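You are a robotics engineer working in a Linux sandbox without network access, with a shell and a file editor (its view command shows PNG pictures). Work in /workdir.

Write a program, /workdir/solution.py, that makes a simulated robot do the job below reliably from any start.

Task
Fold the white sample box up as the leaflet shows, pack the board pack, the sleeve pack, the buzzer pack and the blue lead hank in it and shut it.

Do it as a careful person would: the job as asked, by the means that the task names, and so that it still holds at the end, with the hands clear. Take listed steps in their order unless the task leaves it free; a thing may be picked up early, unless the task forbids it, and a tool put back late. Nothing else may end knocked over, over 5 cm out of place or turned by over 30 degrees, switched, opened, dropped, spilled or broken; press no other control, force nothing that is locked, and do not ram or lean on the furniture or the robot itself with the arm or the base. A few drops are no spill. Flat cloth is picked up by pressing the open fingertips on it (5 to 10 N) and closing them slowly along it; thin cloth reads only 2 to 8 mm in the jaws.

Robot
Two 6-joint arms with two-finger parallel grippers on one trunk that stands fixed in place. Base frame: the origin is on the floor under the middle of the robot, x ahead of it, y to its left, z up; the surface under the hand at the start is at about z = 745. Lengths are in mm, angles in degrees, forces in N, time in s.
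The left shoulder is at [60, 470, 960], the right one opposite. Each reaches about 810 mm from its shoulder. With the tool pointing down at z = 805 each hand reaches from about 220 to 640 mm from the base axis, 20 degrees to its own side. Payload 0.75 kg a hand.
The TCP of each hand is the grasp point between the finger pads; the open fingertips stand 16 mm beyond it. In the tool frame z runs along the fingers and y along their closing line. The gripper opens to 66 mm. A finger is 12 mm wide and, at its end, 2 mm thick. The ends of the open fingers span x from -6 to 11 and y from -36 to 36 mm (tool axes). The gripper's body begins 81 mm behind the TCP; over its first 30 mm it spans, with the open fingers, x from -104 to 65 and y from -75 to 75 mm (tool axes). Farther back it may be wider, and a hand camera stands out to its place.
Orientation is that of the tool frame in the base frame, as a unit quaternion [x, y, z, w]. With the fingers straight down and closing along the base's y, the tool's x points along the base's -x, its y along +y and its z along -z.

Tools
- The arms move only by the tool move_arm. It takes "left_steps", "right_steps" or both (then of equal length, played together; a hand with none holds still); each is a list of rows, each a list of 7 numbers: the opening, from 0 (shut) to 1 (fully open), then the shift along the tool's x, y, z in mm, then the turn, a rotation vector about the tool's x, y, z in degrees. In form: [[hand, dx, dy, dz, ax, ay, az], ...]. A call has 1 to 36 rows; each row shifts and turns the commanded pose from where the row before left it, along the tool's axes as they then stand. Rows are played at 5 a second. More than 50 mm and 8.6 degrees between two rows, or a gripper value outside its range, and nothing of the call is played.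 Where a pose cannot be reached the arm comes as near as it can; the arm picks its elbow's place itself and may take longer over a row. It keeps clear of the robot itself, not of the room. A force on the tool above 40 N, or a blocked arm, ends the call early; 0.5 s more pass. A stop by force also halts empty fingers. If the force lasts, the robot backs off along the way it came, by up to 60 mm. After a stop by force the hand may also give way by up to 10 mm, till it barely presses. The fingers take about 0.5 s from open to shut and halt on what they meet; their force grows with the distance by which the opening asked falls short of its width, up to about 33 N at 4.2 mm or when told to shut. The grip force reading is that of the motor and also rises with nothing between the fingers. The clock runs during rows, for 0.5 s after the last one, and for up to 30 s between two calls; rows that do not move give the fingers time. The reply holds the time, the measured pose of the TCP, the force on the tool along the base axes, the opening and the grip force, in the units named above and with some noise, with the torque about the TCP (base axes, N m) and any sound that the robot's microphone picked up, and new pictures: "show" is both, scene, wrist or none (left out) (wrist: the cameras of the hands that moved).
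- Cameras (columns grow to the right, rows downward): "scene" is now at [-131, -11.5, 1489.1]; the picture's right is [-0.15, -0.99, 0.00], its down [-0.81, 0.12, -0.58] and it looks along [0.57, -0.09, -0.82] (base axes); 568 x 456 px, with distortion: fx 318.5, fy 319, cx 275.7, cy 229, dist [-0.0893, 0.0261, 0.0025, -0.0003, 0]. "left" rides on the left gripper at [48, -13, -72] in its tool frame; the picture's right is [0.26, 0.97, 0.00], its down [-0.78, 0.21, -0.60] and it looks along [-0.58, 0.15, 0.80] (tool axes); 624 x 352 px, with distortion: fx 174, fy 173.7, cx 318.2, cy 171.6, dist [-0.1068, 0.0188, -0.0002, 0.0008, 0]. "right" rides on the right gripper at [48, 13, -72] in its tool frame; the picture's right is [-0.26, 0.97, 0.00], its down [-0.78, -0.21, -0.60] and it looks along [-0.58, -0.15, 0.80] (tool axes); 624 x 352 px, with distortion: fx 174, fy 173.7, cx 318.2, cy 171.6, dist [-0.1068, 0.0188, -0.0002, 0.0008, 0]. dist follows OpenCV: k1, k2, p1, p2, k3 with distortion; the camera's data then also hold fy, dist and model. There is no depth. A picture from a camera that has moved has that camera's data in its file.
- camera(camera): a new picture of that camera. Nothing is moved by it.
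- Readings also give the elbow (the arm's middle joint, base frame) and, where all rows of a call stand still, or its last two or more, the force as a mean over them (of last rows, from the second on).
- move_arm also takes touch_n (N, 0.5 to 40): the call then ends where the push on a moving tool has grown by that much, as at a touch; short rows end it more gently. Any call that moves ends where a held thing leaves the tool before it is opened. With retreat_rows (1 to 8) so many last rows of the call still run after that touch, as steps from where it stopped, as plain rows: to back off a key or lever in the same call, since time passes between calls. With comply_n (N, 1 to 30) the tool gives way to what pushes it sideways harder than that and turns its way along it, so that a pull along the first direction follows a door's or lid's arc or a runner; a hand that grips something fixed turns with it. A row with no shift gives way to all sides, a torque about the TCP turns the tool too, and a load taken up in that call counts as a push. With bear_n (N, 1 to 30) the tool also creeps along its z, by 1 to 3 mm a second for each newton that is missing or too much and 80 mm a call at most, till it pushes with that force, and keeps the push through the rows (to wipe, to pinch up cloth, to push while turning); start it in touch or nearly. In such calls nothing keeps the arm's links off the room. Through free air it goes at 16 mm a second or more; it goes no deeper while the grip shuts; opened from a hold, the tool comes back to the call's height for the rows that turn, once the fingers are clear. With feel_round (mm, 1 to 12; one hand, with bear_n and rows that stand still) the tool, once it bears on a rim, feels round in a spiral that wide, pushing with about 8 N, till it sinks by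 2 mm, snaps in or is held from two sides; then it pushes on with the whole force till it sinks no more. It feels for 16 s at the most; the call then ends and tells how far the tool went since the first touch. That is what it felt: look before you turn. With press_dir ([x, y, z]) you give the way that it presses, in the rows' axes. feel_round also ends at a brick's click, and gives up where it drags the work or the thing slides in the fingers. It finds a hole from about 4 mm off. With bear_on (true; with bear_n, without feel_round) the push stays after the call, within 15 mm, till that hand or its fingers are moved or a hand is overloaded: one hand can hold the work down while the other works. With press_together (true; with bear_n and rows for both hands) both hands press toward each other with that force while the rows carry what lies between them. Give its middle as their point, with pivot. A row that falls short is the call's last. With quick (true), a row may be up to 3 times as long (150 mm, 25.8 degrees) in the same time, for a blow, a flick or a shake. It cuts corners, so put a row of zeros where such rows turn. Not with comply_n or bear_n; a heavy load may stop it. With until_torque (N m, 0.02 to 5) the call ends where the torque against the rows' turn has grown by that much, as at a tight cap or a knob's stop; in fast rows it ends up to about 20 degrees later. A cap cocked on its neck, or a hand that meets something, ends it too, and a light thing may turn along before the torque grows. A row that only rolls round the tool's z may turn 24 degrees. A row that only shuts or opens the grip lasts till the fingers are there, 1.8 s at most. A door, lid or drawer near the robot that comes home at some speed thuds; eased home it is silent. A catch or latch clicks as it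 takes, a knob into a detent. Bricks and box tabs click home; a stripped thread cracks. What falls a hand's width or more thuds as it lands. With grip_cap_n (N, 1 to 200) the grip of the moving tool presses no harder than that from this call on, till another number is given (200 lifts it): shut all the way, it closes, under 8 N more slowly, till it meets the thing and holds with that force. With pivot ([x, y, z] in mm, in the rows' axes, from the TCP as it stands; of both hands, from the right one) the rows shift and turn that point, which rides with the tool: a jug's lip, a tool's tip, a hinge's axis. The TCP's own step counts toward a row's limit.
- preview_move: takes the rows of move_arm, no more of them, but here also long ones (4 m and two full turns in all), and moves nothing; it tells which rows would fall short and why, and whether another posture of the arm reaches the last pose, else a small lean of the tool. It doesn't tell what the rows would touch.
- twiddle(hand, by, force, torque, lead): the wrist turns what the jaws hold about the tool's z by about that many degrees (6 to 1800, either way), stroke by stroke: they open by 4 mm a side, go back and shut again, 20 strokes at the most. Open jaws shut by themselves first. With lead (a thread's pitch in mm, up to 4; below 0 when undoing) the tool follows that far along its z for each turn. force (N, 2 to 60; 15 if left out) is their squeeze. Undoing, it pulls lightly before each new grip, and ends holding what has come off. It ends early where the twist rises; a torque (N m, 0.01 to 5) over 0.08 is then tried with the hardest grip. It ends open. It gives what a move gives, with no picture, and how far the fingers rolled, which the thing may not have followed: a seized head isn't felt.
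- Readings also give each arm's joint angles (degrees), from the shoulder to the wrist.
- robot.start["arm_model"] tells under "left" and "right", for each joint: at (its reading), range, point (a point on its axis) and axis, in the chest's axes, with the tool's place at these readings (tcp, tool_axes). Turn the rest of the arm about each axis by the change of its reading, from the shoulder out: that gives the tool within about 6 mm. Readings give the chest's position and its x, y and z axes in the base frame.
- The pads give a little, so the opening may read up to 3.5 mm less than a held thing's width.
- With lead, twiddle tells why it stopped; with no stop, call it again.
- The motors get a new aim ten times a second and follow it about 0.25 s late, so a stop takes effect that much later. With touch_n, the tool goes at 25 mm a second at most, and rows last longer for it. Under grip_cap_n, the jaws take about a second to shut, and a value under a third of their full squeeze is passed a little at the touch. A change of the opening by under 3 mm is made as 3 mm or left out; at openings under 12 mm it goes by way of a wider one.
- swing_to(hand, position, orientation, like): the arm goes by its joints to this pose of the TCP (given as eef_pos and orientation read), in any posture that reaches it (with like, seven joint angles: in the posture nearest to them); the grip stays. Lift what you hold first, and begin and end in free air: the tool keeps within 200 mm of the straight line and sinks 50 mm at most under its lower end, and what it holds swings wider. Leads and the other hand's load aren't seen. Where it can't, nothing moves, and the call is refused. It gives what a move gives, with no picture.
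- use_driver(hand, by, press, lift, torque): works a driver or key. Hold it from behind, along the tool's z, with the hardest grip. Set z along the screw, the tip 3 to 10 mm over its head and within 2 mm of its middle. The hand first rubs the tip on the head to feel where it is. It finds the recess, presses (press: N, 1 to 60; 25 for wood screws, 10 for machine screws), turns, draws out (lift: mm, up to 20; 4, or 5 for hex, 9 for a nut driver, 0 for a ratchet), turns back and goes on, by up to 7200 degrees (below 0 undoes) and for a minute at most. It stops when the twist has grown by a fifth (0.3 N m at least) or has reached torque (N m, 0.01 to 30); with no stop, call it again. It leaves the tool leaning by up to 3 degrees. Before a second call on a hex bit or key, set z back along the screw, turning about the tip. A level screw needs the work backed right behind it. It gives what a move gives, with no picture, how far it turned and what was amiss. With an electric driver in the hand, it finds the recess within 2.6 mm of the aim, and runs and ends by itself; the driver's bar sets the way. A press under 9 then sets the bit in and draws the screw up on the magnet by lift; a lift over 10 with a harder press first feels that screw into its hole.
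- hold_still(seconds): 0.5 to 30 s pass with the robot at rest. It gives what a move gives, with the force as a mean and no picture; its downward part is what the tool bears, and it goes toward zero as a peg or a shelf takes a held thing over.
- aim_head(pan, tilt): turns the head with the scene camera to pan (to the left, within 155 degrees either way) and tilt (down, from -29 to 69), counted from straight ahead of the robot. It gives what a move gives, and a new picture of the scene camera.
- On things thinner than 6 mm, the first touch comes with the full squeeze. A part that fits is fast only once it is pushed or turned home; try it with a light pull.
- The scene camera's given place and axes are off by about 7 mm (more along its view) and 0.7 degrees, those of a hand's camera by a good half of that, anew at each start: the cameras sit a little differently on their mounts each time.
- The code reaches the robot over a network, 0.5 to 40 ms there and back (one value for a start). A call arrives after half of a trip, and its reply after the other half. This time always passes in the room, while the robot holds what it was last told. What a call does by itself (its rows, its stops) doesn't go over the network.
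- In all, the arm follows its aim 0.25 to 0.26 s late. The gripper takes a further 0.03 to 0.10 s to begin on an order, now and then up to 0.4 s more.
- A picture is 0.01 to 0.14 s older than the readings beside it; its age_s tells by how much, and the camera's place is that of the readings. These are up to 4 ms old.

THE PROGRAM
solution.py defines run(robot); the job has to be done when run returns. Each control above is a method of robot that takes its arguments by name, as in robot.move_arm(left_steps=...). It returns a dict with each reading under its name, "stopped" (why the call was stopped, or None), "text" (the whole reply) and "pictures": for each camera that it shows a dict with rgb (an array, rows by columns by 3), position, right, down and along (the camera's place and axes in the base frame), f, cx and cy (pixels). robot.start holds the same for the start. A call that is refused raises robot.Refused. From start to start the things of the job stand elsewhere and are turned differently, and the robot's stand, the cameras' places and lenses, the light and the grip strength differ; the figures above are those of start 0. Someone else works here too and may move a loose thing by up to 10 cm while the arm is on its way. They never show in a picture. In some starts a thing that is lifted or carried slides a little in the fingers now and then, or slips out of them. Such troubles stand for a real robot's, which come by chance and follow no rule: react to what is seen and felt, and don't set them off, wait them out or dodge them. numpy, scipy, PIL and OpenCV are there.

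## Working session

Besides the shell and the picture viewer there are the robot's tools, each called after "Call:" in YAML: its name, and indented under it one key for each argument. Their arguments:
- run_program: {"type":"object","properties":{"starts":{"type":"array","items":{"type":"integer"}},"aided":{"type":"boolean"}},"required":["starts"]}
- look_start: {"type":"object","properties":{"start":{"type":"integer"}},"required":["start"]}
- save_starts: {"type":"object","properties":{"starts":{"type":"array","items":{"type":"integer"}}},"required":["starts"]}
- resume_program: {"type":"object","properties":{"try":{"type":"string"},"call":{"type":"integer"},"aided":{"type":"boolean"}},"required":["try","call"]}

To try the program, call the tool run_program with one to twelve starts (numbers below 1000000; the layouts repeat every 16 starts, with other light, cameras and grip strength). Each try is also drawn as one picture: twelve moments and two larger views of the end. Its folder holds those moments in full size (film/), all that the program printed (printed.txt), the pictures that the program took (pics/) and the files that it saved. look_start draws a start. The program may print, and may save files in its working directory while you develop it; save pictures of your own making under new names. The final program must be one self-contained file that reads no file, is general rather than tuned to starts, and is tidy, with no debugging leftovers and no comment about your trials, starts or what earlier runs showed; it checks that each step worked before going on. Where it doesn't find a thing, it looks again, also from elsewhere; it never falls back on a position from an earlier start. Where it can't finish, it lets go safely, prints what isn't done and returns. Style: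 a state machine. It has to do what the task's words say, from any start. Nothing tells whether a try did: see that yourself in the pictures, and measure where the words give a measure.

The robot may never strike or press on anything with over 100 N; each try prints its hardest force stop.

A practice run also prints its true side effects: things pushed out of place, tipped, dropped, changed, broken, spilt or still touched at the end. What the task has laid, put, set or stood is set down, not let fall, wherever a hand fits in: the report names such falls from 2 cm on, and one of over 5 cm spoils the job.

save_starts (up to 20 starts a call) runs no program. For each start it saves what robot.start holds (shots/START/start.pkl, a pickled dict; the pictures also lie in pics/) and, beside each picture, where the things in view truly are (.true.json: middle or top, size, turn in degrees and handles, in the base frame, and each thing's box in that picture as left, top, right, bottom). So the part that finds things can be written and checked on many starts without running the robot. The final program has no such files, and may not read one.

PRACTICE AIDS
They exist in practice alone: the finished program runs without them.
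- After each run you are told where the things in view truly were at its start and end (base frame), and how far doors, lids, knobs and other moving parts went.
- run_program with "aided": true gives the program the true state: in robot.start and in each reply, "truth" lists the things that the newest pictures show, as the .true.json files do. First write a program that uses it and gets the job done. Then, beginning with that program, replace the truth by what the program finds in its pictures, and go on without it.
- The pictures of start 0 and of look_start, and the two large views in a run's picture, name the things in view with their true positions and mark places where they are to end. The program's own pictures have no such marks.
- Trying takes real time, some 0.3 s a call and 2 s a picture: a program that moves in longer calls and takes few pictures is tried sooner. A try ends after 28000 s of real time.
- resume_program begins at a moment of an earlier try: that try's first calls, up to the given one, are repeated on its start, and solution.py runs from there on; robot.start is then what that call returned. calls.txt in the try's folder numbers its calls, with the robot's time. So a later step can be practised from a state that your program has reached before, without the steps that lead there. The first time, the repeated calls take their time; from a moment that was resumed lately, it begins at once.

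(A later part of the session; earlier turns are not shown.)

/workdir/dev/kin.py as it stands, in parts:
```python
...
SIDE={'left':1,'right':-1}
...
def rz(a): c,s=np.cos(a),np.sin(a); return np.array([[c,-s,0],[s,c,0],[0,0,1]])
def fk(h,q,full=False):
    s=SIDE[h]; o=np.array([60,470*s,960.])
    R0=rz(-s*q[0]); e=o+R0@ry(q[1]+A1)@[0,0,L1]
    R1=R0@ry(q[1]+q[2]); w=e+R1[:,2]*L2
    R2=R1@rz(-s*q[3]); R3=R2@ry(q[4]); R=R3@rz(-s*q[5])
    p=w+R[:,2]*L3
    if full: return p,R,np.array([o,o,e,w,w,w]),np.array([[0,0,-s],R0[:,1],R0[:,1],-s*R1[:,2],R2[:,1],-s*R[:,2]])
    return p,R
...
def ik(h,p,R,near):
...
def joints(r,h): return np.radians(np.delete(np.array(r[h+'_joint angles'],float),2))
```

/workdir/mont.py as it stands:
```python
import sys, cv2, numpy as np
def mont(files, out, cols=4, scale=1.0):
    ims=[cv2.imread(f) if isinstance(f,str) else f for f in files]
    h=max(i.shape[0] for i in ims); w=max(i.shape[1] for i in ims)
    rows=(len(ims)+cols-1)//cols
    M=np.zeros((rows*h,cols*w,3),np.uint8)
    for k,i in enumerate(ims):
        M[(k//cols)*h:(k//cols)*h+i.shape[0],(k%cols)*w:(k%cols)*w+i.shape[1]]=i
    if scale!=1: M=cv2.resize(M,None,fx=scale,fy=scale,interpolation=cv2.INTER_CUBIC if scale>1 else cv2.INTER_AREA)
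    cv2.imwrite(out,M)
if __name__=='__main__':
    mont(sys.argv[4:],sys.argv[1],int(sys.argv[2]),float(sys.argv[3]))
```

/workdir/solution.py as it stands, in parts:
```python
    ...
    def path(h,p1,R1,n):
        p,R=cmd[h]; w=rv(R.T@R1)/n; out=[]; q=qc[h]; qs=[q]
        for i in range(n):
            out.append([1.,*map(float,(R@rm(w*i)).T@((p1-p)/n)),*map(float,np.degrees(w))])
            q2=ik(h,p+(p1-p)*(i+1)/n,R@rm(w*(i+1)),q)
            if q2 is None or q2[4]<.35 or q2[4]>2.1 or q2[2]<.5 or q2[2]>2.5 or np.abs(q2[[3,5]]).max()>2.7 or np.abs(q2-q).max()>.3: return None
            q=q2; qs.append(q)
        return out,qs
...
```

Call:
run_program:
  starts: [1,2]

```text
start 1: the program ran to its end; ended at 157 s after 99 calls; force stops 0; side effects: none; picture: runs/005_start1/film.png
truly, at the start (base frame, mm): white sample box middle [377.0, 215.0, 746.0], turned 32.0 degrees; board pack middle [427.0, -55.0, 755.0], turned -7.0 degrees; white sample box inside top [376.0, 216.0, 748.0], turned 32.0 degrees; sleeve pack middle [313.0, -139.0, 754.0], turned -118.0 degrees; buzzer pack middle [570.0, 3.0, 754.0], turned 9.0 degrees; blue lead hank middle [410.0, -147.0, 755.0], turned 127.0 degrees; white sample box right side middle [473.0, 274.0, 746.0], turned to -0.0 degrees (shut 90.0, open 0.0); white sample box right back ear middle [418.0, 362.0, 746.0], turned to 0.0 degrees (shut 90.0, open 0.0); white sample box back wall middle [322.0, 304.0, 746.0], turned to -0.0 degrees (shut 90.0, open 0.0); white sample box right front ear middle [528.0, 185.0, 746.0], turned to -0.0 degrees (shut 90.0, open 0.0); white sample box right lid wing middle [354.0, 445.0, 746.0], turned to 0.0 degrees (shut 90.0, open 0.0); leaflet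 middle [714.0, 234.0, 878.0], turned -90.0 degrees; white sample box front wall middle [432.0, 126.0, 746.0], turned to -0.0 degrees (shut 90.0, open 0.0); white sample box lid middle [270.0, 389.0, 746.0], turned to -0.0 degrees (shut 90.0, open 0.0); white sample box wall top middle [448.0, 101.0, 746.0], turned to -0.0 degrees (shut 90.0, open 0.0); white sample box left side middle [282.0, 156.0, 746.0], turned to 0.0 degrees (shut 90.0, open 0.0)
truly, at the end (base frame, mm): white sample box middle [377.0, 215.0, 746.0], turned 32.0 degrees; board pack middle [427.0, -55.0, 755.0], turned -7.0 degrees; white sample box inside top [376.0, 216.0, 748.0], turned 32.0 degrees; sleeve pack middle [313.0, -139.0, 754.0], turned -118.0 degrees; buzzer pack middle [570.0, 3.0, 754.0], turned 9.0 degrees; blue lead hank middle [410.0, -147.0, 755.0], turned 127.0 degrees; white sample box right front ear middle [528.0, 185.0, 746.0], turned to -0.0 degrees (shut 90.0, open 0.0); white sample box right side middle [473.0, 274.0, 746.0], turned to -0.0 degrees (shut 90.0, open 0.0); white sample box front wall middle [432.0, 126.0, 746.0], turned to -0.0 degrees (shut 90.0, open 0.0); white sample box wall top middle [448.0, 101.0, 746.0], turned to -0.0 degrees (shut 90.0, open 0.0); leaflet middle [714.0, 234.0, 878.0], turned -90.0 degrees; white sample box inner wall middle [463.0, 77.0, 746.0], turned to -0.0 degrees (shut 90.0, open 0.0); white sample box right back ear middle [418.0, 362.0, 746.0], turned to 0.0 degrees (shut 90.0, open 0.0); white sample box left front ear middle [337.0, 67.0, 746.0], turned to -0.0 degrees (shut 90.0, open 0.0); white sample box back wall middle [322.0, 304.0, 746.0], turned to -0.0 degrees (shut 90.0, open 0.0); white sample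 box left side middle [282.0, 156.0, 746.0], turned to 0.0 degrees (shut 90.0, open 0.0)
truly, parts that move: white sample box right side turns from 90 (shut) to 0 (open) degrees: -0 at the start, -0 to -0 on the way, -0 at the end; white sample box right back ear turns from 90 (shut) to 0 (open) degrees: 0 at the start, 0 to 0 on the way, 0 at the end; white sample box back wall turns from 90 (shut) to 0 (open) degrees: -0 at the start, -0 to -0 on the way, -0 at the end; white sample box right front ear turns from 90 (shut) to 0 (open) degrees: -0 at the start, -0 to -0 on the way, -0 at the end; white sample box right lid wing turns from 90 (shut) to 0 (open) degrees: 0 at the start, 0 to 0 on the way, 0 at the end; white sample box front wall turns from 90 (shut) to 0 (open) degrees: -0 at the start, -0 to -0 on the way, -0 at the end; white sample box lid turns from 90 (shut) to 0 (open) degrees: -0 at the start, -0 to -0 on the way, -0 at the end; white sample box wall top turns from 90 (shut) to 0 (open) degrees: -0 at the start, -0 to -0 on the way, -0 at the end
54.22533655166626

start 2: the program ran to its end; ended at 158 s after 99 calls; force stops 0; side effects: none; picture: runs/005_start2/film.png
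truly, at the start (base frame, mm): white sample box middle [463.0, 227.0, 746.0], turned 8.0 degrees; board pack middle [607.0, -44.0, 755.0], turned -72.0 degrees; white sample box inside top [463.0, 229.0, 748.0], turned 8.0 degrees; sleeve pack middle [318.0, -6.0, 754.0], turned -167.0 degrees; buzzer pack middle [394.0, -221.0, 754.0], turned 146.0 degrees; blue lead hank middle [426.0, -139.0, 755.0], turned -144.0 degrees; white sample box left front ear middle [366.0, 107.0, 746.0], turned to -0.0 degrees (shut 90.0, open 0.0); white sample box left side middle [352.0, 211.0, 746.0], turned to 0.0 degrees (shut 90.0, open 0.0); white sample box front wall middle [477.0, 123.0, 746.0], turned to -0.0 degrees (shut 90.0, open 0.0); white sample box left back ear middle [338.0, 315.0, 746.0], turned to 0.0 degrees (shut 90.0, open 0.0); white sample box wall top middle [481.0, 94.0, 746.0], turned to -0.0 degrees (shut 90.0, open 0.0); white sample box inner wall middle [485.0, 66.0, 746.0], turned to -0.0 degrees (shut 90.0, open 0.0); white sample box back wall middle [448.0, 331.0, 746.0], turned to -0.0 degrees (shut 90.0, open 0.0); white sample box right front ear middle [588.0, 138.0, 746.0], turned to -0.0 degrees (shut 90.0, open 0.0); white sample box left lid wing middle [334.0, 418.0, 746.0], turned to 0.0 degrees (shut 90.0, open 0.0); white sample box right side middle [574.0, 242.0, 746.0], turned to 0.0 degrees (shut 90.0, open 0.0)
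truly, at the end (base frame, mm): white sample box middle [463.0, 227.0, 746.0], turned 8.0 degrees; board pack middle [607.0, -44.0, 755.0], turned -72.0 degrees; white sample box inside top [463.0, 229.0, 748.0], turned 8.0 degrees; sleeve pack middle [318.0, -6.0, 754.0], turned -167.0 degrees; buzzer pack middle [394.0, -221.0, 754.0], turned 146.0 degrees; blue lead hank middle [426.0, -139.0, 755.0], turned -144.0 degrees; white sample box right side middle [574.0, 242.0, 746.0], turned to 0.0 degrees (shut 90.0, open 0.0); white sample box right back ear middle [559.0, 346.0, 746.0], turned to 0.0 degrees (shut 90.0, open 0.0); white sample box back wall middle [448.0, 331.0, 746.0], turned to -0.0 degrees (shut 90.0, open 0.0); white sample box right front ear middle [588.0, 138.0, 746.0], turned to -0.0 degrees (shut 90.0, open 0.0); white sample box right lid wing middle [535.0, 446.0, 746.0], turned to 0.0 degrees (shut 90.0, open 0.0); white sample box front wall middle [477.0, 123.0, 746.0], turned to -0.0 degrees (shut 90.0, open 0.0); white sample box lid middle [435.0, 429.0, 746.0], turned to 0.0 degrees (shut 90.0, open 0.0); white sample box left side middle [352.0, 211.0, 746.0], turned to 0.0 degrees (shut 90.0, open 0.0); white sample box left back ear middle [338.0, 315.0, 746.0], turned to 0.0 degrees (shut 90.0, open 0.0); white sample box wall top middle [481.0, 94.0, 746.0], turned to -0.0 degrees (shut 90.0, open 0.0)
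truly, parts that move: white sample box left front ear turns from 90 (shut) to 0 (open) degrees: -0 at the start, -0 to -0 on the way, -0 at the end; white sample box left side turns from 90 (shut) to 0 (open) degrees: 0 at the start, 0 to 0 on the way, 0 at the end; white sample box front wall turns from 90 (shut) to 0 (open) degrees: -0 at the start, -0 to -0 on the way, -0 at the end; white sample box left back ear turns from 90 (shut) to 0 (open) degrees: 0 at the start, 0 to 0 on the way, 0 at the end; white sample box wall top turns from 90 (shut) to 0 (open) degrees: -0 at the start, -0 to -0 on the way, -0 at the end; white sample box inner wall turns from 90 (shut) to 0 (open) degrees: -0 at the start, -0 to -0 on the way, -0 at the end; white sample box back wall turns from 90 (shut) to 0 (open) degrees: -0 at the start, -0 to -0 on the way, -0 at the end; white sample box right front ear turns from 90 (shut) to 0 (open) degrees: -0 at the start, -0 to -0 on the way, -0 at the end
55.580991983413696
```

```bash
cd /workdir; python3 -c "import matplotlib; print(matplotlib.__version__)"; pip list 2>/dev/null | head -40; which gcc g++ cc; cat > dev/plot.py <<'E'
import cv2,numpy as np
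def scat(series,w=400,h=260,title='',line=False):
    im=np.full((h,w,3),255,np.uint8)
    X=np.concatenate([s[0] for s in series]);Y=np.concatenate([s[1] for s in series])
    x0,x1,y0,y1=X.min(),X.max()+1e-9,Y.min(),Y.max()+1e-9
    f=lambda x,y:(int(40+(x-x0)/(x1-x0)*(w-50)),int(h-20-(y-y0)/(y1-y0)*(h-40)))
    cols=[(255,0,0),(0,0,255),(0,160,0),(0,0,0),(200,0,200),(0,160,200)]
    if y0<0<y1: cv2.line(im,f(x0,0),f(x1,0),(200,200,200))
    if x0<0<x1: cv2.line(im,f(0,y0),f(0,y1),(200,200,200))
    for k,s in enumerate(series):
        P=[f(x,y) for x,y in zip(s[0],s[1])]
        for p in P: cv2.circle(im,p,2,cols[k%6],-1)
        if line: cv2.polylines(im,[np.array(P)],False,cols[k%6])
    for t,p in ((f'{y1:.3g}',(0,22)),(f'{y0:.3g}',(0,h-20)),(f'{x0:.3g}',(40,h-4)),(f'{x1:.3g}',(w-45,h-4)),(title,(60,12))): cv2.putText(im,t,p,0,.4,(0,0,0))
    return im
E
python3 - <<'E'
import sys,pickle; sys.path.insert(0,'dev')
from kin import *; from plot import *; from mont import mont
ims=[]
D={}
for s in (1,2):
    log=pickle.load(open(f'runs/005_start{s}/log.pkl','rb'))
    for h in SIDE:
        qc=np.array([l[0][h][-1] for l in log]); q=np.array([joints(l[1],h) for l in log]); dq=np.array([l[0][h][-1]-l[0][h][0] for l in log])
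        D[s,h]=(np.degrees(qc),np.degrees(q),np.degrees(dq))
for j in range(6):
    ims.append(scat([(np.clip(d[2][:,j],-8,8),d[1][:,j]-d[0][:,j]) for d in D.values()],title=f'j{j} err vs dq'))
mont(ims,'v/a.png',3)
E
```

```text
Traceback (most recent call last):
  File "<string>", line 1, in <module>
    import matplotlib; print(matplotlib.__version__)
    ^^^^^^^^^^^^^^^^^
ModuleNotFoundError: No module named 'matplotlib'
which: no gcc in (/usr/local/sbin:/usr/local/bin:/usr/sbin:/usr/bin:/sbin:/bin)
which: no g++ in (/usr/local/sbin:/usr/local/bin:/usr/sbin:/usr/bin:/sbin:/bin)
which: no cc in (/usr/local/sbin:/usr/local/bin:/usr/sbin:/usr/bin:/sbin:/bin)
```

View /workdir/v/a.png

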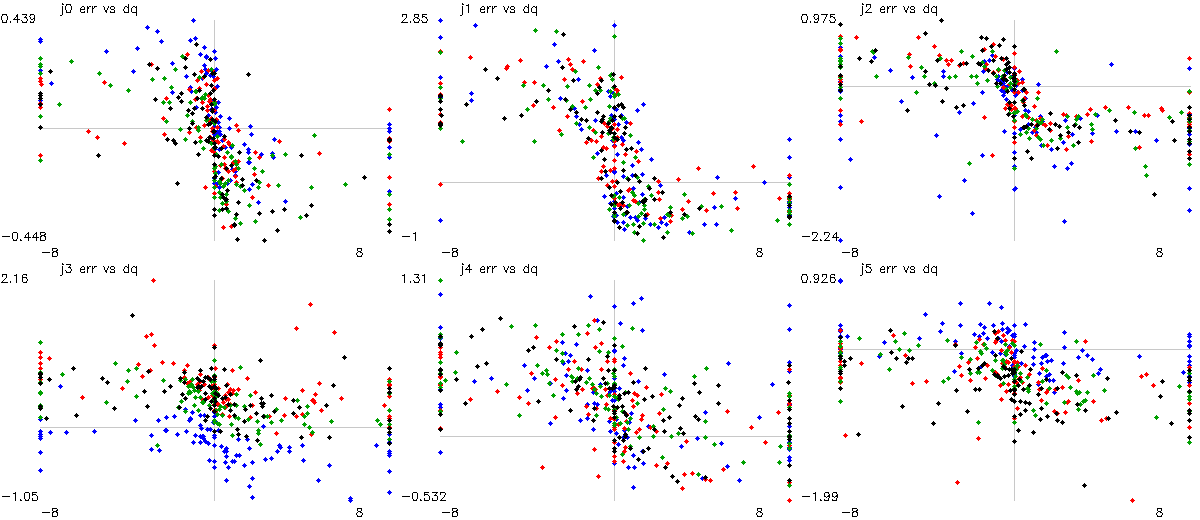

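```bash
cd /workdir; cat > dev/fit1.py <<'E'
import sys,pickle; sys.path.insert(0,'dev')
from kin import *; from plot import *; from mont import mont
from scipy.optimize import least_squares
np.set_printoptions(precision=2,suppress=True,linewidth=200)
DOWN=np.diag([-1.,1,-1])
def pose(r,h): return np.array(r[h+'_eef_pos'],float), Rot.from_quat(r[h+'_orientation']).as_matrix()
def grav(h,q):
    p,R,O,A=fk(h,q,True); e,w=O[2],O[3]
    ms=[(1.0,(O[0]+e)/2,2),(0.9,(e+w)/2,4),(0.9,w+R[:,2]*90,6)]
    t=np.zeros(6)
    for m,c,n in ms: t[:n]+=np.einsum('ij,ij->i',A[:n],np.cross(c-O[:n],[0,0,-9.81e-3*m]))
    return t
ims=[];S=[[] for j in range(6)]
for s in (1,2):
    log=pickle.load(open(f'runs/005_start{s}/log.pkl','rb')); st=pickle.load(open(f'shots/{s}/start.pkl','rb'))
    for h in SIDE:
        p0,R0=pose(st,h)
        def cmds(dp):
            out=[]
            for l in log:
                qq=[]
                for q in l[0][h]:
                    p,R=fk(h,q); M=DOWN@R0.T
                    qq.append(ik(h,p0+dp+M@(p-p0),M@R,q))
                out.append(np.array(qq))
            return out
        base=cmds(np.zeros(3)); der=[[a-b for a,b in zip(cmds(e),base)] for e in np.eye(3)]
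        G=[np.array([grav(h,q) for q in b]) for b in base]
        qm=np.degrees([joints(l[1],h) for l in log]); q0=np.degrees(joints(st,h))
        def sim(x):
            b0,b1,f0,f1=x[3:].reshape(4,6); q=q0.copy(); out=[]
            for k in range(len(log)):
                qc=np.degrees(base[k]+sum(x[i]*der[i][k] for i in range(3)))
                for c,g in zip(qc,G[k]):
                    c=c+b0+b1*g; f=np.abs(f0+f1*np.abs(g)); q=np.clip(q,c-f,c+f)
                out.append(q)
            return np.array(out)
        x0=np.r_[np.zeros(15),np.ones(6)*.3,np.zeros(6)]
        o=least_squares(lambda x:np.r_[(sim(x)-qm).ravel(),x[3:9]*3,x[9:15]*.3,x[21:]*.3],x0,loss='soft_l1',f_scale=.1)
        r=sim(o.x)-qm
        print(s,h,o.x[:3],'\n',o.x[3:].reshape(4,6),'\nres',r.std(0),np.median(abs(r),0))
        for j in range(6): S[j].append((np.array([np.degrees(b[-1,j]-b[0,j]) for b in base]).clip(-20,20),-r[:,j]))
mont([scat(s) for s in S],'v/a.png',3)
E
python3 dev/fit1.py
```

```text
1 left [ 2.32 -0.69  4.73] 
 [[ 0.14 -0.31  0.01 -0.    0.01  0.03]
 [ 0.    0.14  0.14  0.31  0.21 -0.  ]
 [ 0.17  0.66  0.    0.18  0.25  0.17]
 [ 0.    0.07  0.12 -0.01 -0.14  0.  ]] 
res [0.09 0.15 0.21 0.17 0.17 0.2 ] [0.06 0.08 0.13 0.1  0.12 0.14]
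1 right [ 1.77 -0.92  4.41] 
 [[ 0.22 -0.17  0.    0.23  0.08 -0.1 ]
 [-0.    0.14  0.1   0.46  0.48 -0.  ]
 [ 0.11  0.38  0.14  0.14  0.22  0.19]
 [-0.    0.09  0.08  0.08  0.1   0.  ]] 
res [0.09 0.14 0.22 0.2  0.2  0.22] [0.06 0.11 0.12 0.11 0.14 0.12]
2 left [0.55 0.68 4.62] 
 [[ 0.07 -0.26  0.    0.15  0.14 -0.12]
 [-0.    0.16  0.04  0.28  0.35  0.  ]
 [ 0.17  0.49 -0.22  0.12  0.21  0.21]
 [ 0.    0.08  0.18  0.26 -0.08  0.  ]] 
res [0.09 0.14 0.24 0.16 0.21 0.2 ] [0.06 0.08 0.13 0.09 0.14 0.13]
2 right [ 1.56 -0.81  4.9 ] 
 [[ 0.16 -0.14 -0.    0.05  0.07 -0.06]
 [-0.    0.12  0.1   0.29  0.34  0.  ]
 [ 0.16  0.56  0.18  0.11  0.1   0.21]
 [-0.    0.06  0.08  0.54  0.43  0.  ]] 
res [0.12 0.12 0.24 0.19 0.21 0.24] [0.09 0.06 0.13 0.11 0.13 0.18]
```

View /workdir/v/a.png

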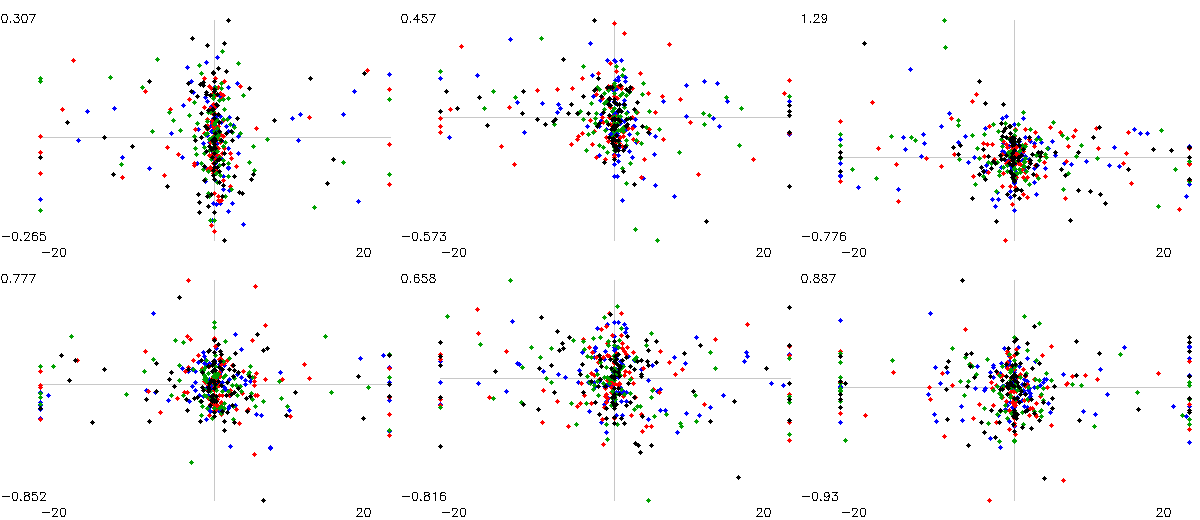

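View /workdir/runs/005_start1/film.png

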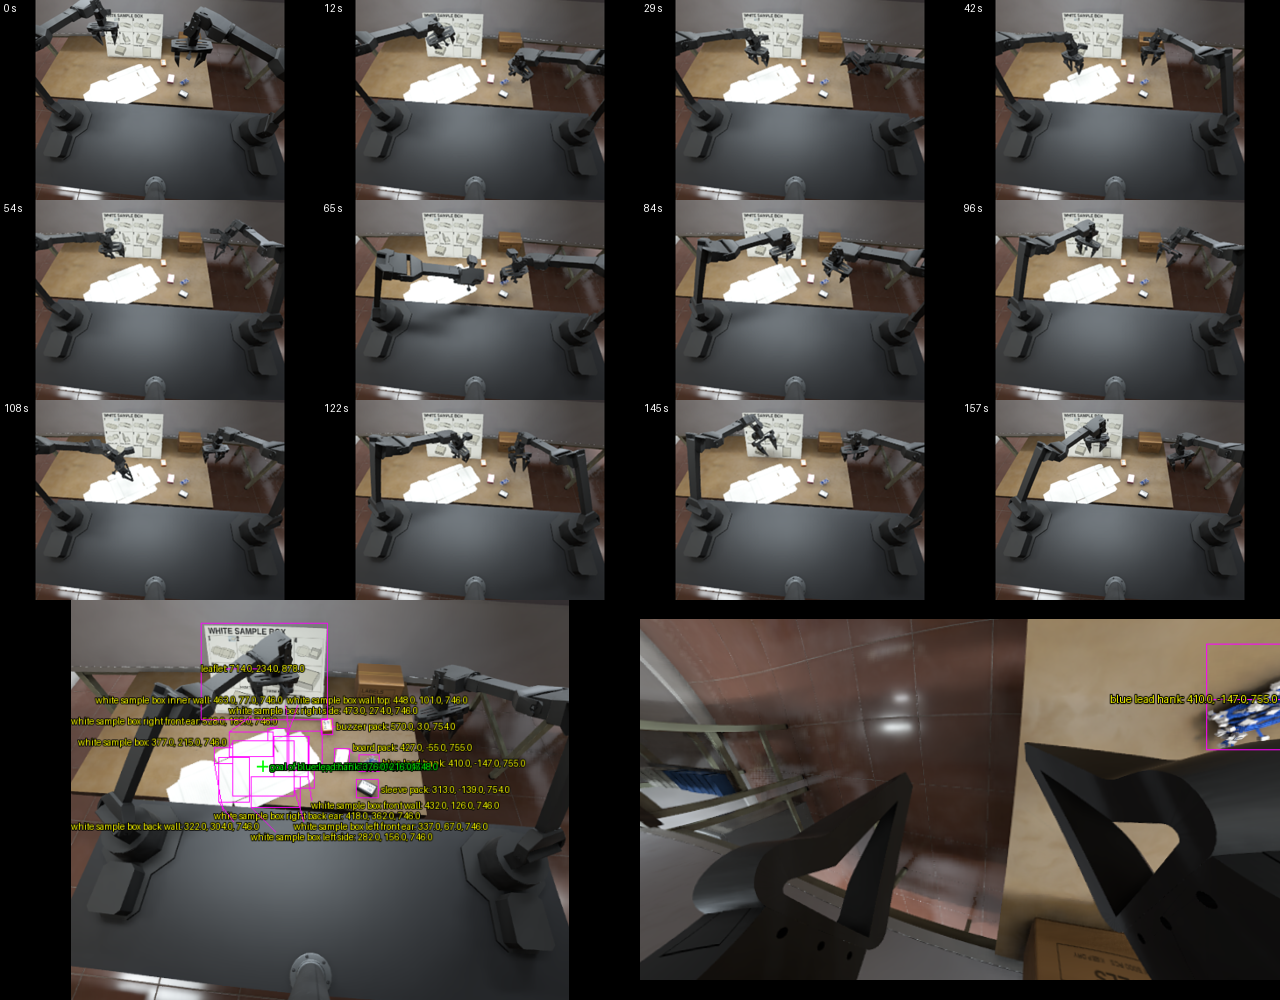

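```bash
cd /workdir; python3 -c "
import cv2,glob
for f in sorted(glob.glob('runs/005_start1/film/*')): print(f,cv2.imread(f).shape)"
cat > dev/fit2.py <<'E'
exec(open('dev/fit1.py').read().split("ims=[]")[0])
data=[]
for s in (1,2):
    log=pickle.load(open(f'runs/005_start{s}/log.pkl','rb')); st=pickle.load(open(f'shots/{s}/start.pkl','rb'))
    for h in SIDE:
        p0,R0=pose(st,h)
        def cmds(dp):
            out=[]
            for l in log:
                for q in l[0][h]:
                    p,R=fk(h,q); M=DOWN@R0.T
                    out.append(ik(h,p0+dp+M@(p-p0),M@R,q))
            return np.degrees(out)
        base=cmds(np.zeros(3)); der=np.array([cmds(e)-base for e in np.eye(3)])
        G=np.array([grav(h,np.radians(q)) for q in base]); idx=np.cumsum([len(l[0][h]) for l in log])-1
        qm=np.degrees([joints(l[1],h) for l in log]); q0=np.degrees(joints(st,h))
        data.append((base,der,G,idx,qm,q0))
def res(x):
    b1,f0,f1=x[12:].reshape(3,6); R=[]
    for k,(base,der,G,idx,qm,q0) in enumerate(data):
        c=base+np.tensordot(x[3*k:3*k+3],der,1)+b1*G; f=f0+f1*abs(G); q=q0; out=[]
        for lo,hi in zip(c-f,c+f): q=np.minimum(np.maximum(q,lo),hi); out.append(q)
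        R.append(np.array(out)[idx]-qm)
    return np.array(R)
o=least_squares(lambda x:np.r_[res(x).ravel(),x[12:18]*.1,x[24:]*.3],np.r_[np.zeros(18),np.ones(6)*.3,np.zeros(6)],loss='soft_l1',f_scale=.1)
np.set_printoptions(precision=3)
print(o.x[:12].reshape(4,3)); print(o.x[12:].reshape(3,6)); r=res(o.x); print(r.std(1)); print(r.mean(1)); print(abs(data[0][2]).mean(0))
E
python3 dev/fit2.py
```

```text
runs/005_start1/film/00_0s.png (400, 640, 3)
runs/005_start1/film/01_12s.png (400, 640, 3)
runs/005_start1/film/02_29s.png (400, 640, 3)
runs/005_start1/film/03_42s.png (400, 640, 3)
runs/005_start1/film/04_54s.png (400, 640, 3)
runs/005_start1/film/05_65s.png (400, 640, 3)
runs/005_start1/film/06_84s.png (400, 640, 3)
runs/005_start1/film/07_96s.png (400, 640, 3)
runs/005_start1/film/08_108s.png (400, 640, 3)
runs/005_start1/film/09_122s.png (400, 640, 3)
runs/005_start1/film/10_145s.png (400, 640, 3)
runs/005_start1/film/11_157s.png (400, 640, 3)
[[ 1.581 -0.952  5.179]
 [ 1.527 -0.481  4.593]
 [ 0.93   0.404  5.026]
 [ 1.205 -0.484  5.308]]
[[ 0.     0.114  0.101  0.124  0.327 -0.   ]
 [ 0.156  0.467  0.183  0.136  0.203  0.167]
 [-0.     0.08   0.069  0.175  0.021  0.   ]]
[[0.094 0.187 0.224 0.169 0.191 0.193]
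 [0.101 0.158 0.205 0.228 0.202 0.236]
 [0.096 0.154 0.268 0.164 0.22  0.211]
 [0.115 0.128 0.242 0.201 0.214 0.248]]
[[-0.062  0.007 -0.021  0.002 -0.018  0.053]
 [-0.164 -0.011 -0.007 -0.233 -0.051  0.191]
 [-0.068  0.012  0.011 -0.163 -0.028  0.148]
 [-0.102  0.024  0.01  -0.061 -0.003  0.147]]
[0.    7.554 3.647 0.17  0.15  0.   ]
```

```bash
cd /workdir; cat > dev/cam.py <<'E'
import numpy as np,cv2,json
def proj(cam,P):
    d=np.asarray(P,float)-np.array(cam['position']); z=d@np.array(cam['along'])
    x=d@np.array(cam['right'])/z; y=d@np.array(cam['down'])/z
    k1,k2,p1,p2,k3=cam['dist']; r2=x*x+y*y; f=1+k1*r2+k2*r2*r2
    u=x*f+2*p1*x*y+p2*(r2+2*x*x); v=y*f+p1*(r2+2*y*y)+2*p2*x*y
    return np.stack([cam['f']*u+cam['cx'],cam['fy']*v+cam['cy']],-1)
def load(f):
    c=json.load(open(f[:-3]+'json')); c['bgr']=cv2.imread(f); return c
E
python3 - <<'E'
import sys,pickle; sys.path.insert(0,'dev')
from cam import *; from mont import mont
ims=[]
for s in range(16):
    c=pickle.load(open(f'shots/{s}/start.pkl','rb'))['pictures']['scene']
    Y,X=np.meshgrid(np.arange(800,-600,-3.5),np.arange(900,100,-3.5))
    uv=proj(c,np.dstack([X,Y,X*0+745])).astype('f4')
    im=cv2.remap(c['rgb'][:,:,::-1].copy(),uv[...,0],uv[...,1],1)
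    for x in range(200,900,100): cv2.line(im,(0,int((900-x)/3.5)),(12,int((900-x)/3.5)),(0,255,0)); cv2.putText(im,str(x),(14,int((900-x)/3.5)+4),0,.3,(0,255,0))
    for y in range(-400,800,200): cv2.line(im,(int((800-y)/3.5),215),(int((800-y)/3.5),229),(0,255,0)); cv2.putText(im,str(y),(int((800-y)/3.5)+2,225),0,.3,(0,255,0))
    cv2.putText(im,str(s),(370,20),0,.6,(0,255,255))
    ims.append(im)
mont(ims,'v/a.png',4)
E
```

```text
(no output)
```

View /workdir/v/a.png

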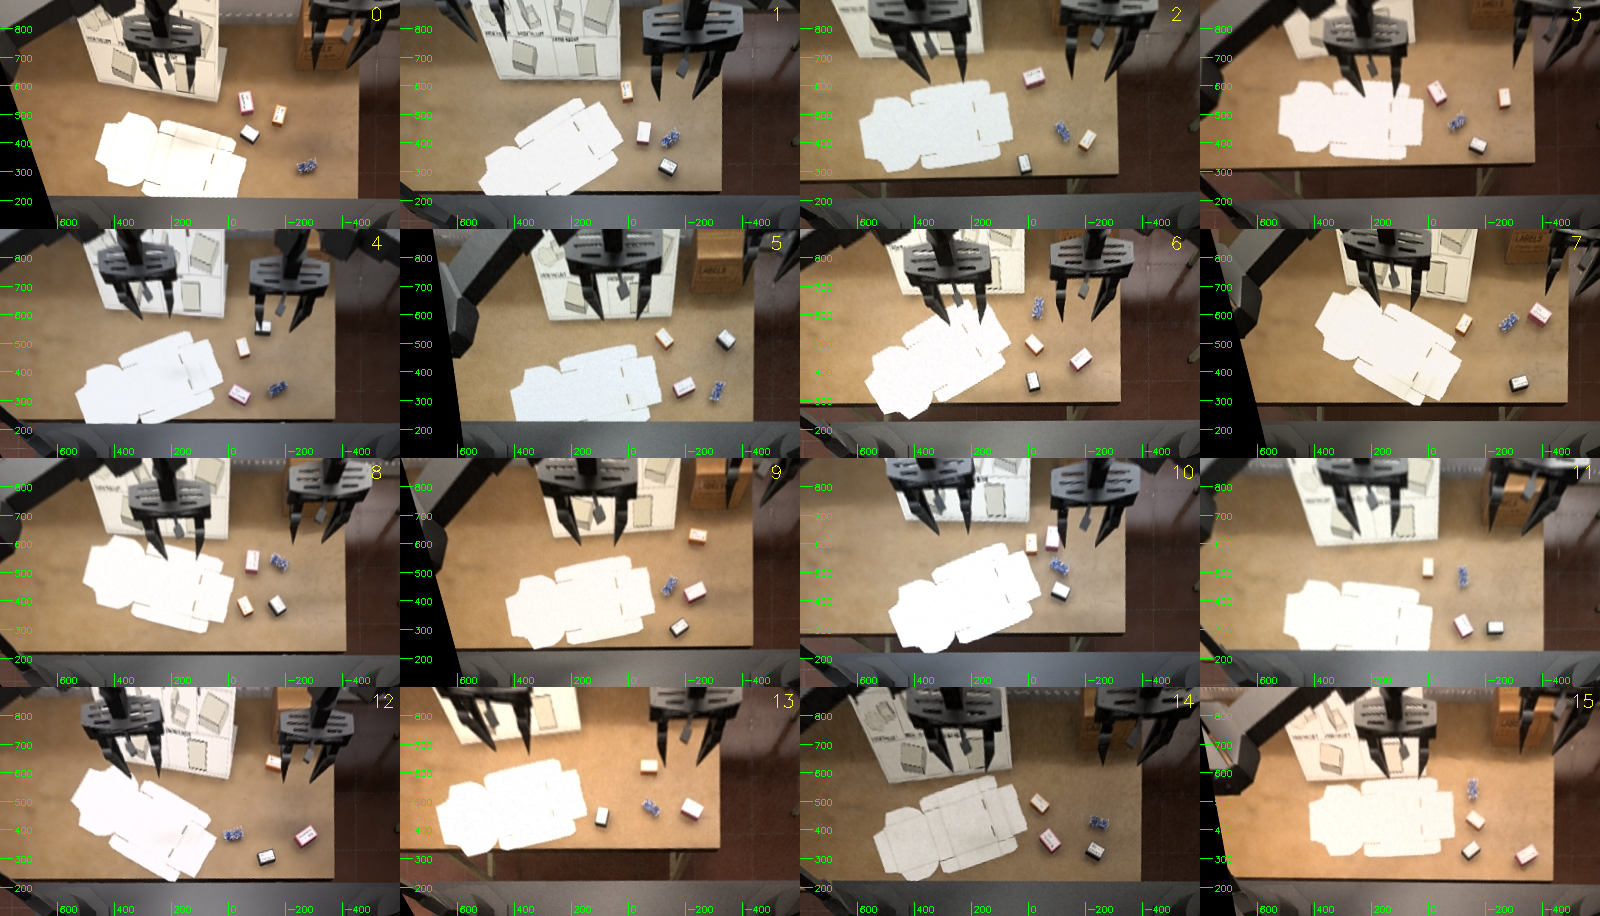

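```bash
cd /workdir
cat > dev/arm.py <<'E'
import numpy as np, pickle, time
from kin import *
np.set_printoptions(precision=1,suppress=True,linewidth=200)
DOWN=np.diag([-1.,1,-1])
rad=np.radians; deg=np.degrees
def V(*a): return np.array(a,float)
def unit(v): v=np.asarray(v,float); return v/np.linalg.norm(v)
def rv(R): return Rot.from_matrix(R).as_rotvec()
def rm(v): return Rot.from_rotvec(v).as_matrix()
def pose(r,h): return np.array(r[h+'_eef_pos'],float), Rot.from_quat(r[h+'_orientation']).as_matrix()
def frame(z,y=None,x=None):
    z=unit(z)
    if y is not None: x=unit(np.cross(y,z))
    else: x=unit(np.asarray(x,float)-z*(z@x))
    return np.c_[x,np.cross(z,x),z]
SAG=rad([0,.114,.101,.124,.327,0]); F0=rad([.156,.467,.183,.136,.203,.167]); F1=rad([0,.08,.069,.175,.021,0])
def grav(h,q):
    p,R,O,A=fk(h,q,True); e,w=O[2],O[3]; t=np.zeros(6)
    for m,c,n in [(1.0,(O[0]+e)/2,2),(0.9,(e+w)/2,4),(0.9,w+R[:,2]*90,6)]:
        d=c-O[:n]; t[:n]+=9.81e-3*m*(A[:n,1]*d[:,0]-A[:n,0]*d[:,1])
    return t
def band(h,q):
    g=grav(h,q); return SAG*g, F0+F1*np.abs(g)
class Unreach(Exception): pass
class Arm:
    def __init__(s,h,r):
        s.h=h; s.read(r); s.grip=min(1.,r[h+'_opening']/66.); s.lean=np.zeros(6); s.reset()
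    def read(s,r):
        s.p,s.R=pose(r,s.h); q=joints(r,s.h); q2=ik(s.h,s.p,s.R,q)
        s.q=q2 if q2 is not None and np.abs(q2-q).max()<rad(.3) else q
        s.force=np.array(r[s.h+'_contact_force']); s.opening=r[s.h+'_opening']
    def reset(s):
        b,f=band(s.h,s.q); s.cmd=fk(s.h,s.q-b+f*s.lean); s.goal=(s.p,s.R); s.qd=s.q.copy()
    def rows(s,poses):
        out=[]
        for p,R,g in poses:
            q=ik(s.h,p,R,s.qd)
            if q is None: raise Unreach(f'{s.h} {p}')
            s.lean=np.clip(s.lean+(q-s.qd)/rad(.06),-1,1); s.qd=q; s.goal=(p,R)
            b,f=band(s.h,q); c=fk(s.h,q-b+f*s.lean); p0,R0=s.cmd
            d=R0.T@(c[0]-p0); w=deg(rv(R0.T@c[1]))
            k=min(1,49.5/max(1e-9,np.linalg.norm(d)),8.5/max(1e-9,np.linalg.norm(w)))
            out.append([float(g),*map(float,d*k),*map(float,w*k)]); s.cmd=(p0+R0@d*k,R0@rm(rad(w*k))); s.grip=g
        return out
    def line(s,pts,tip=V(0,0,0),step=25,ang=5.5,start=None):
        """pts: (point,R[,grip]); the point is where `tip` (tool frame) is to go"""
        p,R=start or s.goal; p=p+R@tip; g=s.grip; out=[]
        for w in pts:
            p1,R1=np.asarray(w[0],float),w[1]; g1=w[2] if len(w)>2 else g
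            a=rv(R.T@R1); n=int(max(1,np.ceil(np.linalg.norm(p1-p)/step-1e-6),np.ceil(deg(np.linalg.norm(a))/ang-1e-6)))
            for i in range(1,n+1):
                Ri=R@rm(a*i/n); out.append((p+(p1-p)*i/n-Ri@tip,Ri,g+(g1-g)*i/n))
            p,R,g=p1,R1,g1
        return out
class Bot:
    def __init__(s,robot):
        s.robot=robot; s.r=robot.start; s.arm={h:Arm(h,s.r) for h in SIDE}; s.L,s.Rt=s.arm['left'],s.arm['right']; s.truth={}; s.n=0; s.took(s.r)
    def took(s,r):
        s.r=r
        for a in s.arm.values():
            if a.h+'_eef_pos' in r: a.read(r)
        for t in r.get('truth',[]) or []: s.truth[t['name'].replace('white sample box','').strip() or 'box']=t
        return r
    def play(s,plans,free=True,show=None,**k):
        n=max(map(len,plans.values()))
        for i in range(0,n,36):
            m=min(36,n-i); st={}
            for a,pl in plans.items():
                pl=pl+[pl[-1]]*(n-len(pl)); st[a.h+'_steps']=a.rows(pl[i:i+m])
            if show and i+m==n: k['show']=show
            r=s.took(s.robot.move_arm(**st,**k)); s.n+=1
            if r['stopped']:
                print('  STOP',r['stopped'])
                for a in plans: a.reset()
                return r
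        if free:
            for a in plans: a.reset_keep=a.goal; 
        return r
    def go(s,a,pts,tip=V(0,0,0),step=25,ang=5.5,fix=0,**k):
        r=s.play({a:a.line(pts,tip,step,ang)},**k)
        for i in range(fix):
            if np.linalg.norm(a.p+a.R@tip-a.goal[0]-a.goal[1]@tip)<1.2 and deg(np.linalg.norm(rv(a.R.T@a.goal[1])))<.7: break
            g=a.goal; a.reset(); r=s.play({a:[(g[0],g[1],a.grip)]})
        return r
    def rep(s,a,msg='',tip=V(0,0,0)):
        print(f'[{s.n}] {msg} {a.h} tip',a.p+a.R@tip,'err',a.p+a.R@tip-a.goal[0]-a.goal[1]@tip,deg(rv(a.R@a.goal[1].T)),'F',a.force,'o',a.opening,s.r.get('sound',''))
    def state(s):
        b=s.truth.get('box',{})
        print('     box',b.get('centre'),b.get('yaw'),b.get('tilt'),{''.join(w[0] for w in k.split()):t['now'] for k,t in s.truth.items() if abs(t.get('now',0))>.5})
    def pic(s,c):
        r=s.took(s.robot.camera(camera=c)); s.n+=1; return r['pictures'][c]
    def boxframe(s):
        T=s.truth; d=V(*T['back wall']['pivot'])-V(*T['front wall']['pivot']); y=np.arctan2(d[1],d[0])-np.pi/2
        c=V(*T['box']['centre']); c[2]=745
        return c,rz(y)
E
cat > solution.py <<'E'
import sys; sys.path.insert(0,'/workdir/dev')
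from arm import *
def run(robot):
    B=Bot(robot); L,R=B.L,B.Rt
    c,M=B.boxframe(); W=lambda *p:c+M@V(*p)
    TIP=V(0,0,16)
    # right hand holds the floor near the front
    RR=frame(V(.25,.45,-1),x=V(-1,0,0))
    B.go(R,[(W(0,-55,150),RR,0),(W(0,-55,25),RR,0)],TIP,fix=2); B.rep(R,'above',TIP)
    for z in (18,14,10,6,3,0,-3,-6,-9,-12,-16,-20):
        B.go(R,[(W(0,-55,z),RR)],TIP); B.rep(R,f'z{z}',TIP)
    # left hand comes from the lid side toward the back ear
    RL=frame(M@V(np.cos(rad(45)),0,-np.sin(rad(45))),y=M@V(1,0,1))
    print(RL)
    LT=V(0,-34,16)
    B.go(L,[(W(-165,40,150),RL,1),(W(-165,40,25),RL,1)],LT,fix=2,show='both'); B.rep(L,'above',LT)
    print(B.r['text']); print(B.r.keys())
E
```

```text
(no output)
```

Call:
run_program:
  starts: [15]
  aided: true

```text
start 15: the program ran to its end; ended at 22 s after 18 calls; force stops 0; side effects: kit box is still touched; picture: runs/006_start15/film.png
truly, at the start (base frame, mm): white sample box middle [452.0, 113.0, 746.0], turned 4.0 degrees; board pack middle [316.0, -329.0, 755.0], turned 122.0 degrees; white sample box inside top [452.0, 114.0, 748.0], turned 4.0 degrees; sleeve pack middle [332.0, -136.0, 754.0], turned 131.0 degrees; buzzer pack middle [436.0, -151.0, 754.0], turned -129.0 degrees; blue lead hank middle [548.0, -141.0, 755.0], turned 2.0 degrees; white sample box left side middle [340.0, 106.0, 746.0], turned to 0.0 degrees (shut 90.0, open 0.0); white sample box left front ear middle [347.0, 1.0, 746.0], turned to -0.0 degrees (shut 90.0, open 0.0); white sample box front wall middle [459.0, 8.0, 746.0], turned to -0.0 degrees (shut 90.0, open 0.0); white sample box wall top middle [461.0, -21.0, 746.0], turned to -0.0 degrees (shut 90.0, open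 0.0); white sample box left back ear middle [334.0, 210.0, 746.0], turned to 0.0 degrees (shut 90.0, open 0.0); white sample box inner wall middle [463.0, -49.0, 746.0], turned to -0.0 degrees (shut 90.0, open 0.0); white sample box back wall middle [446.0, 217.0, 746.0], turned to -0.0 degrees (shut 90.0, open 0.0); white sample box right side middle [564.0, 120.0, 746.0], turned to 0.0 degrees (shut 90.0, open 0.0); white sample box right front ear middle [571.0, 15.0, 746.0], turned to -0.0 degrees (shut 90.0, open 0.0); white sample box left lid wing middle [338.0, 313.0, 746.0], turned to 0.0 degrees (shut 90.0, open 0.0)
truly, at the end (base frame, mm): white sample box middle [458.0, 121.0, 746.0], turned 4.0 degrees; board pack middle [316.0, -329.0, 755.0], turned 122.0 degrees; white sample box inside top [458.0, 123.0, 748.0], turned 4.0 degrees; sleeve pack middle [332.0, -136.0, 754.0], turned 131.0 degrees; buzzer pack middle [436.0, -151.0, 754.0], turned -129.0 degrees; blue lead hank middle [548.0, -141.0, 755.0], turned 2.0 degrees; white sample box front wall middle [465.0, 17.0, 747.0], turned to 0.0 degrees (shut 90.0, open 0.0); white sample box wall top middle [468.0, -12.0, 747.0], turned to -0.0 degrees (shut 90.0, open 0.0); white sample box left side middle [346.0, 113.0, 747.0], turned to 0.1 degrees (shut 90.0, open 0.0); white sample box inner wall middle [470.0, -40.0, 747.0], turned to -0.0 degrees (shut 90.0, open 0.0); white sample box left back ear middle [339.0, 217.0, 747.0], turned to 0.0 degrees (shut 90.0, open 0.0); white sample box left front ear middle [354.0, 9.0, 747.0], turned to 0.0 degrees (shut 90.0, open 0.0); white sample box right front ear middle [577.0, 24.0, 747.0], turned to 0.0 degrees (shut 90.0, open 0.0); white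 sample box right side middle [570.0, 129.0, 747.0], turned to 0.0 degrees (shut 90.0, open 0.0); white sample box back wall middle [451.0, 226.0, 746.0], turned to 0.0 degrees (shut 90.0, open 0.0); white sample box left lid wing middle [342.0, 321.0, 747.0], turned to 0.0 degrees (shut 90.0, open 0.0)
truly, parts that move: white sample box left side turns from 90 (shut) to 0 (open) degrees: 0 at the start, 0 to 0.1 on the way, 0.1 at the end; white sample box left front ear turns from 90 (shut) to 0 (open) degrees: -0 at the start, -0 to -0 on the way, 0 at the end; white sample box front wall turns from 90 (shut) to 0 (open) degrees: -0 at the start, -0 to -0 on the way, 0 at the end; white sample box wall top turns from 90 (shut) to 0 (open) degrees: -0 at the start, -0 to -0 on the way, -0 at the end; white sample box left back ear turns from 90 (shut) to 0 (open) degrees: 0 at the start, 0 to 0 on the way, 0 at the end; white sample box inner wall turns from 90 (shut) to 0 (open) degrees: -0 at the start, -0 to -0 on the way, -0 at the end; white sample box back wall turns from 90 (shut) to 0 (open) degrees: -0 at the start, -0 to -0 on the way, 0 at the end; white sample box right side turns from 90 (shut) to 0 (open) degrees: 0 at the start, 0 to 0 on the way, 0 at the end
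8] z3 right tip [452.7  59.  750. ] err [-2.8  0.9  2. ] [-0.2 -0.1  0.2] F [-12.  -16.4   6.3] o 0.0 
[9] z0 right tip [453.4  59.9 748.8] err [-2.1  1.8  3.8] [ 0.  -0.4  0.2] F [-12.3 -17.3   6.4] o 0.0 
[10] z-3 right tip [454.5  61.3 748.8] err [-1.   3.2  6.8] [ 0.2 -0.5  0.2] F [-13.1 -17.1   8. ] o 0.0 
[11] z-6 right tip [454.8  62.4 748.7] err [-0.7  4.3  9.7] [ 0.6 -0.6  0.2] F [ -8.8 -11.    8.3] o 0.0 
[12] z-9 right tip [455.5  63.3 748.5] err [ 0.   5.2 12.5] [ 0.9 -0.7  0.1] F [-13.3 -16.4  11.8] o 0.0 
[13] z-12 right tip [457.1  65.1 748.5] err [ 1.6  7.  15.5] [ 1.1 -0.9  0.1] F [-13.6 -16.1  12.9] o 0.0 
[14] z-16 right tip [457.6  66.3 748.4] err [ 2.1  8.2 19.4] [ 1.4 -1.1  0.1] F [ -8.9 -13.3  14.8] o 0.0 
[15] z-20 right tip [459.1  68.2 748.2] err [ 3.6 10.1 23.2] [ 1.8 -1.3  0.1] F [-12.5 -15.3  17.7] o 0.0 
[[-0.1  0.7  0.7]
 [ 1.   0.   0. ]
 [ 0.   0.7 -0.7]]
[18] above left tip [284.9 143.6 785.8] err [ 0.1  1.1 15.8] [ 0.5  0.  -0.3] F [-0.3 -2.8  6.4] o 66.0 
time: 22.0
left_eef_pos: [297.6, 144.1, 821.2]
left_orientation: [0.635, 0.671, 0.281, 0.26]
left_contact_force: [-0.3, -2.8, 6.4]
left_wrist_torque: [0.22, 0.18, 0.31]
left_opening: 66.0
left_gripper_force: 0.0
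left_joint angles: [73.9, 24.3, 0.0, 120.9, -67.9, 48.3, 41.0]
left_elbow: [108.8, 298.9, 1209.0]
left hand out of reach, approached as far as the arm can: row 1 (row 1: the arm would meet the robot's body; short by 16.0 mm and 1.0 degrees)
right_eef_pos: [455.6, 62.1, 762.4]
right_orientation: [0.022, 0.967, 0.224, 0.12]
right_contact_force: [-4.0, -7.0, 14.5]
right_wrist_torque: [-0.18, 0.34, 0.07]
right_opening: 0.0
right_gripper_force: 15.7
right_joint angles: [52.1, 60.5, 0.0, 53.1, 6.8, 37.3, 50.3]
right_elbow: [238.1, -240.9, 1056.1]
left joints allow a turn about the tool's z of: [0.0, 0.0]
chest position: [-0.4, -0.0, 960.0]
chest axes: [[1.0, 0.0, 0.0003], [0.0, 1.0, 0.0001], [-0.0003, -0.0001, 1.0]]
head pan, tilt: [-18.8, 60.9]
dict_keys(['stopped', 'text', 'time', 'left_eef_pos', 'left_orientation', 'left_contact_force', 'left_wrist_torque', 'left_opening', 'left_gripper_force', 'left_joint angles', 'left_elbow', 'left hand out of reach, approached as far as the arm can', 'right_eef_pos', 'right_orientation', 'right_contact_force', 'right_wrist_torque', 'right_opening', 'right_gripper_force', 'right_joint angles', 'right_elbow', "left joints allow a turn about the tool's z of", 'chest position', 'chest axes', 'head pan, tilt', 'truth', 'pictures'])
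```

```bash
cd /workdir; cat > dev/fit3.py <<'E'
exec(open('dev/fit1.py').read().split("ims=[]")[0])
S=[[] for j in range(6)]
for s in (1,2):
    log=pickle.load(open(f'runs/005_start{s}/log.pkl','rb')); st=pickle.load(open(f'shots/{s}/start.pkl','rb'))
    for h in SIDE:
        p0,R0=pose(st,h); M=DOWN@R0.T; E=[];T=[]
        for l in log:
            q=l[0][h][-1]; p,R=fk(h,q); qc=ik(h,p0+[1.3,-.5,5]+M@(p-p0),M@R,q); qm=joints(l[1],h)
            J=jac(h,qm); tau=J.T@np.r_[np.array(l[1][h+'_contact_force'])*1e-3,l[1][h+'_wrist_torque']]
            E.append(np.degrees(qm-qc)-np.array([0,.114,.101,.124,.327,0])*grav(h,qm));T.append(tau)
        E=np.array(E);T=np.array(T)
        for j in range(6): S[j].append((E[:,j],T[:,j]))
mont([scat(s) for s in S],'v/a.png',3)
E
python3 dev/fit3.py; head -12 runs/006_start15/printed.txt
```

```text
[3] above right tip [453.1  58.8 769.8] err [-2.4  0.7 -0.2] [-0.1 -0.2  0.1] F [ 9.5 13.  -7.3] o 0.0 
[4] z18 right tip [452.1  59.7 761.5] err [-3.4  1.6 -1.5] [0.3 0.1 0.3] F [-0.3  0.3  5.4] o 0.0 
[5] z14 right tip [451.6  57.9 756.4] err [-3.9 -0.2 -2.6] [-0.3 -0.   0.4] F [-13.5 -17.7   4.2] o 0.0 
[6] z10 right tip [452.3  58.7 755.2] err [-3.2  0.6  0.2] [-0.2 -0.1  0.2] F [ -9.9 -13.9   5.7] o 0.0 
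[7] z6 right tip [452.2  58.7 753. ] err [-3.3  0.6  2. ] [-0.2 -0.1  0.2] F [-11.5 -16.2   5. ] o 0.0 
[8] z3 right tip [452.7  59.  750. ] err [-2.8  0.9  2. ] [-0.2 -0.1  0.2] F [-12.  -16.4   6.3] o 0.0 
[9] z0 right tip [453.4  59.9 748.8] err [-2.1  1.8  3.8] [ 0.  -0.4  0.2] F [-12.3 -17.3   6.4] o 0.0 
[10] z-3 right tip [454.5  61.3 748.8] err [-1.   3.2  6.8] [ 0.2 -0.5  0.2] F [-13.1 -17.1   8. ] o 0.0 
[11] z-6 right tip [454.8  62.4 748.7] err [-0.7  4.3  9.7] [ 0.6 -0.6  0.2] F [ -8.8 -11.    8.3] o 0.0 
[12] z-9 right tip [455.5  63.3 748.5] err [ 0.   5.2 12.5] [ 0.9 -0.7  0.1] F [-13.3 -16.4  11.8] o 0.0 
[13] z-12 right tip [457.1  65.1 748.5] err [ 1.6  7.  15.5] [ 1.1 -0.9  0.1] F [-13.6 -16.1  12.9] o 0.0 
[14] z-16 right tip [457.6  66.3 748.4] err [ 2.1  8.2 19.4] [ 1.4 -1.1  0.1] F [ -8.9 -13.3  14.8] o 0.0 
```

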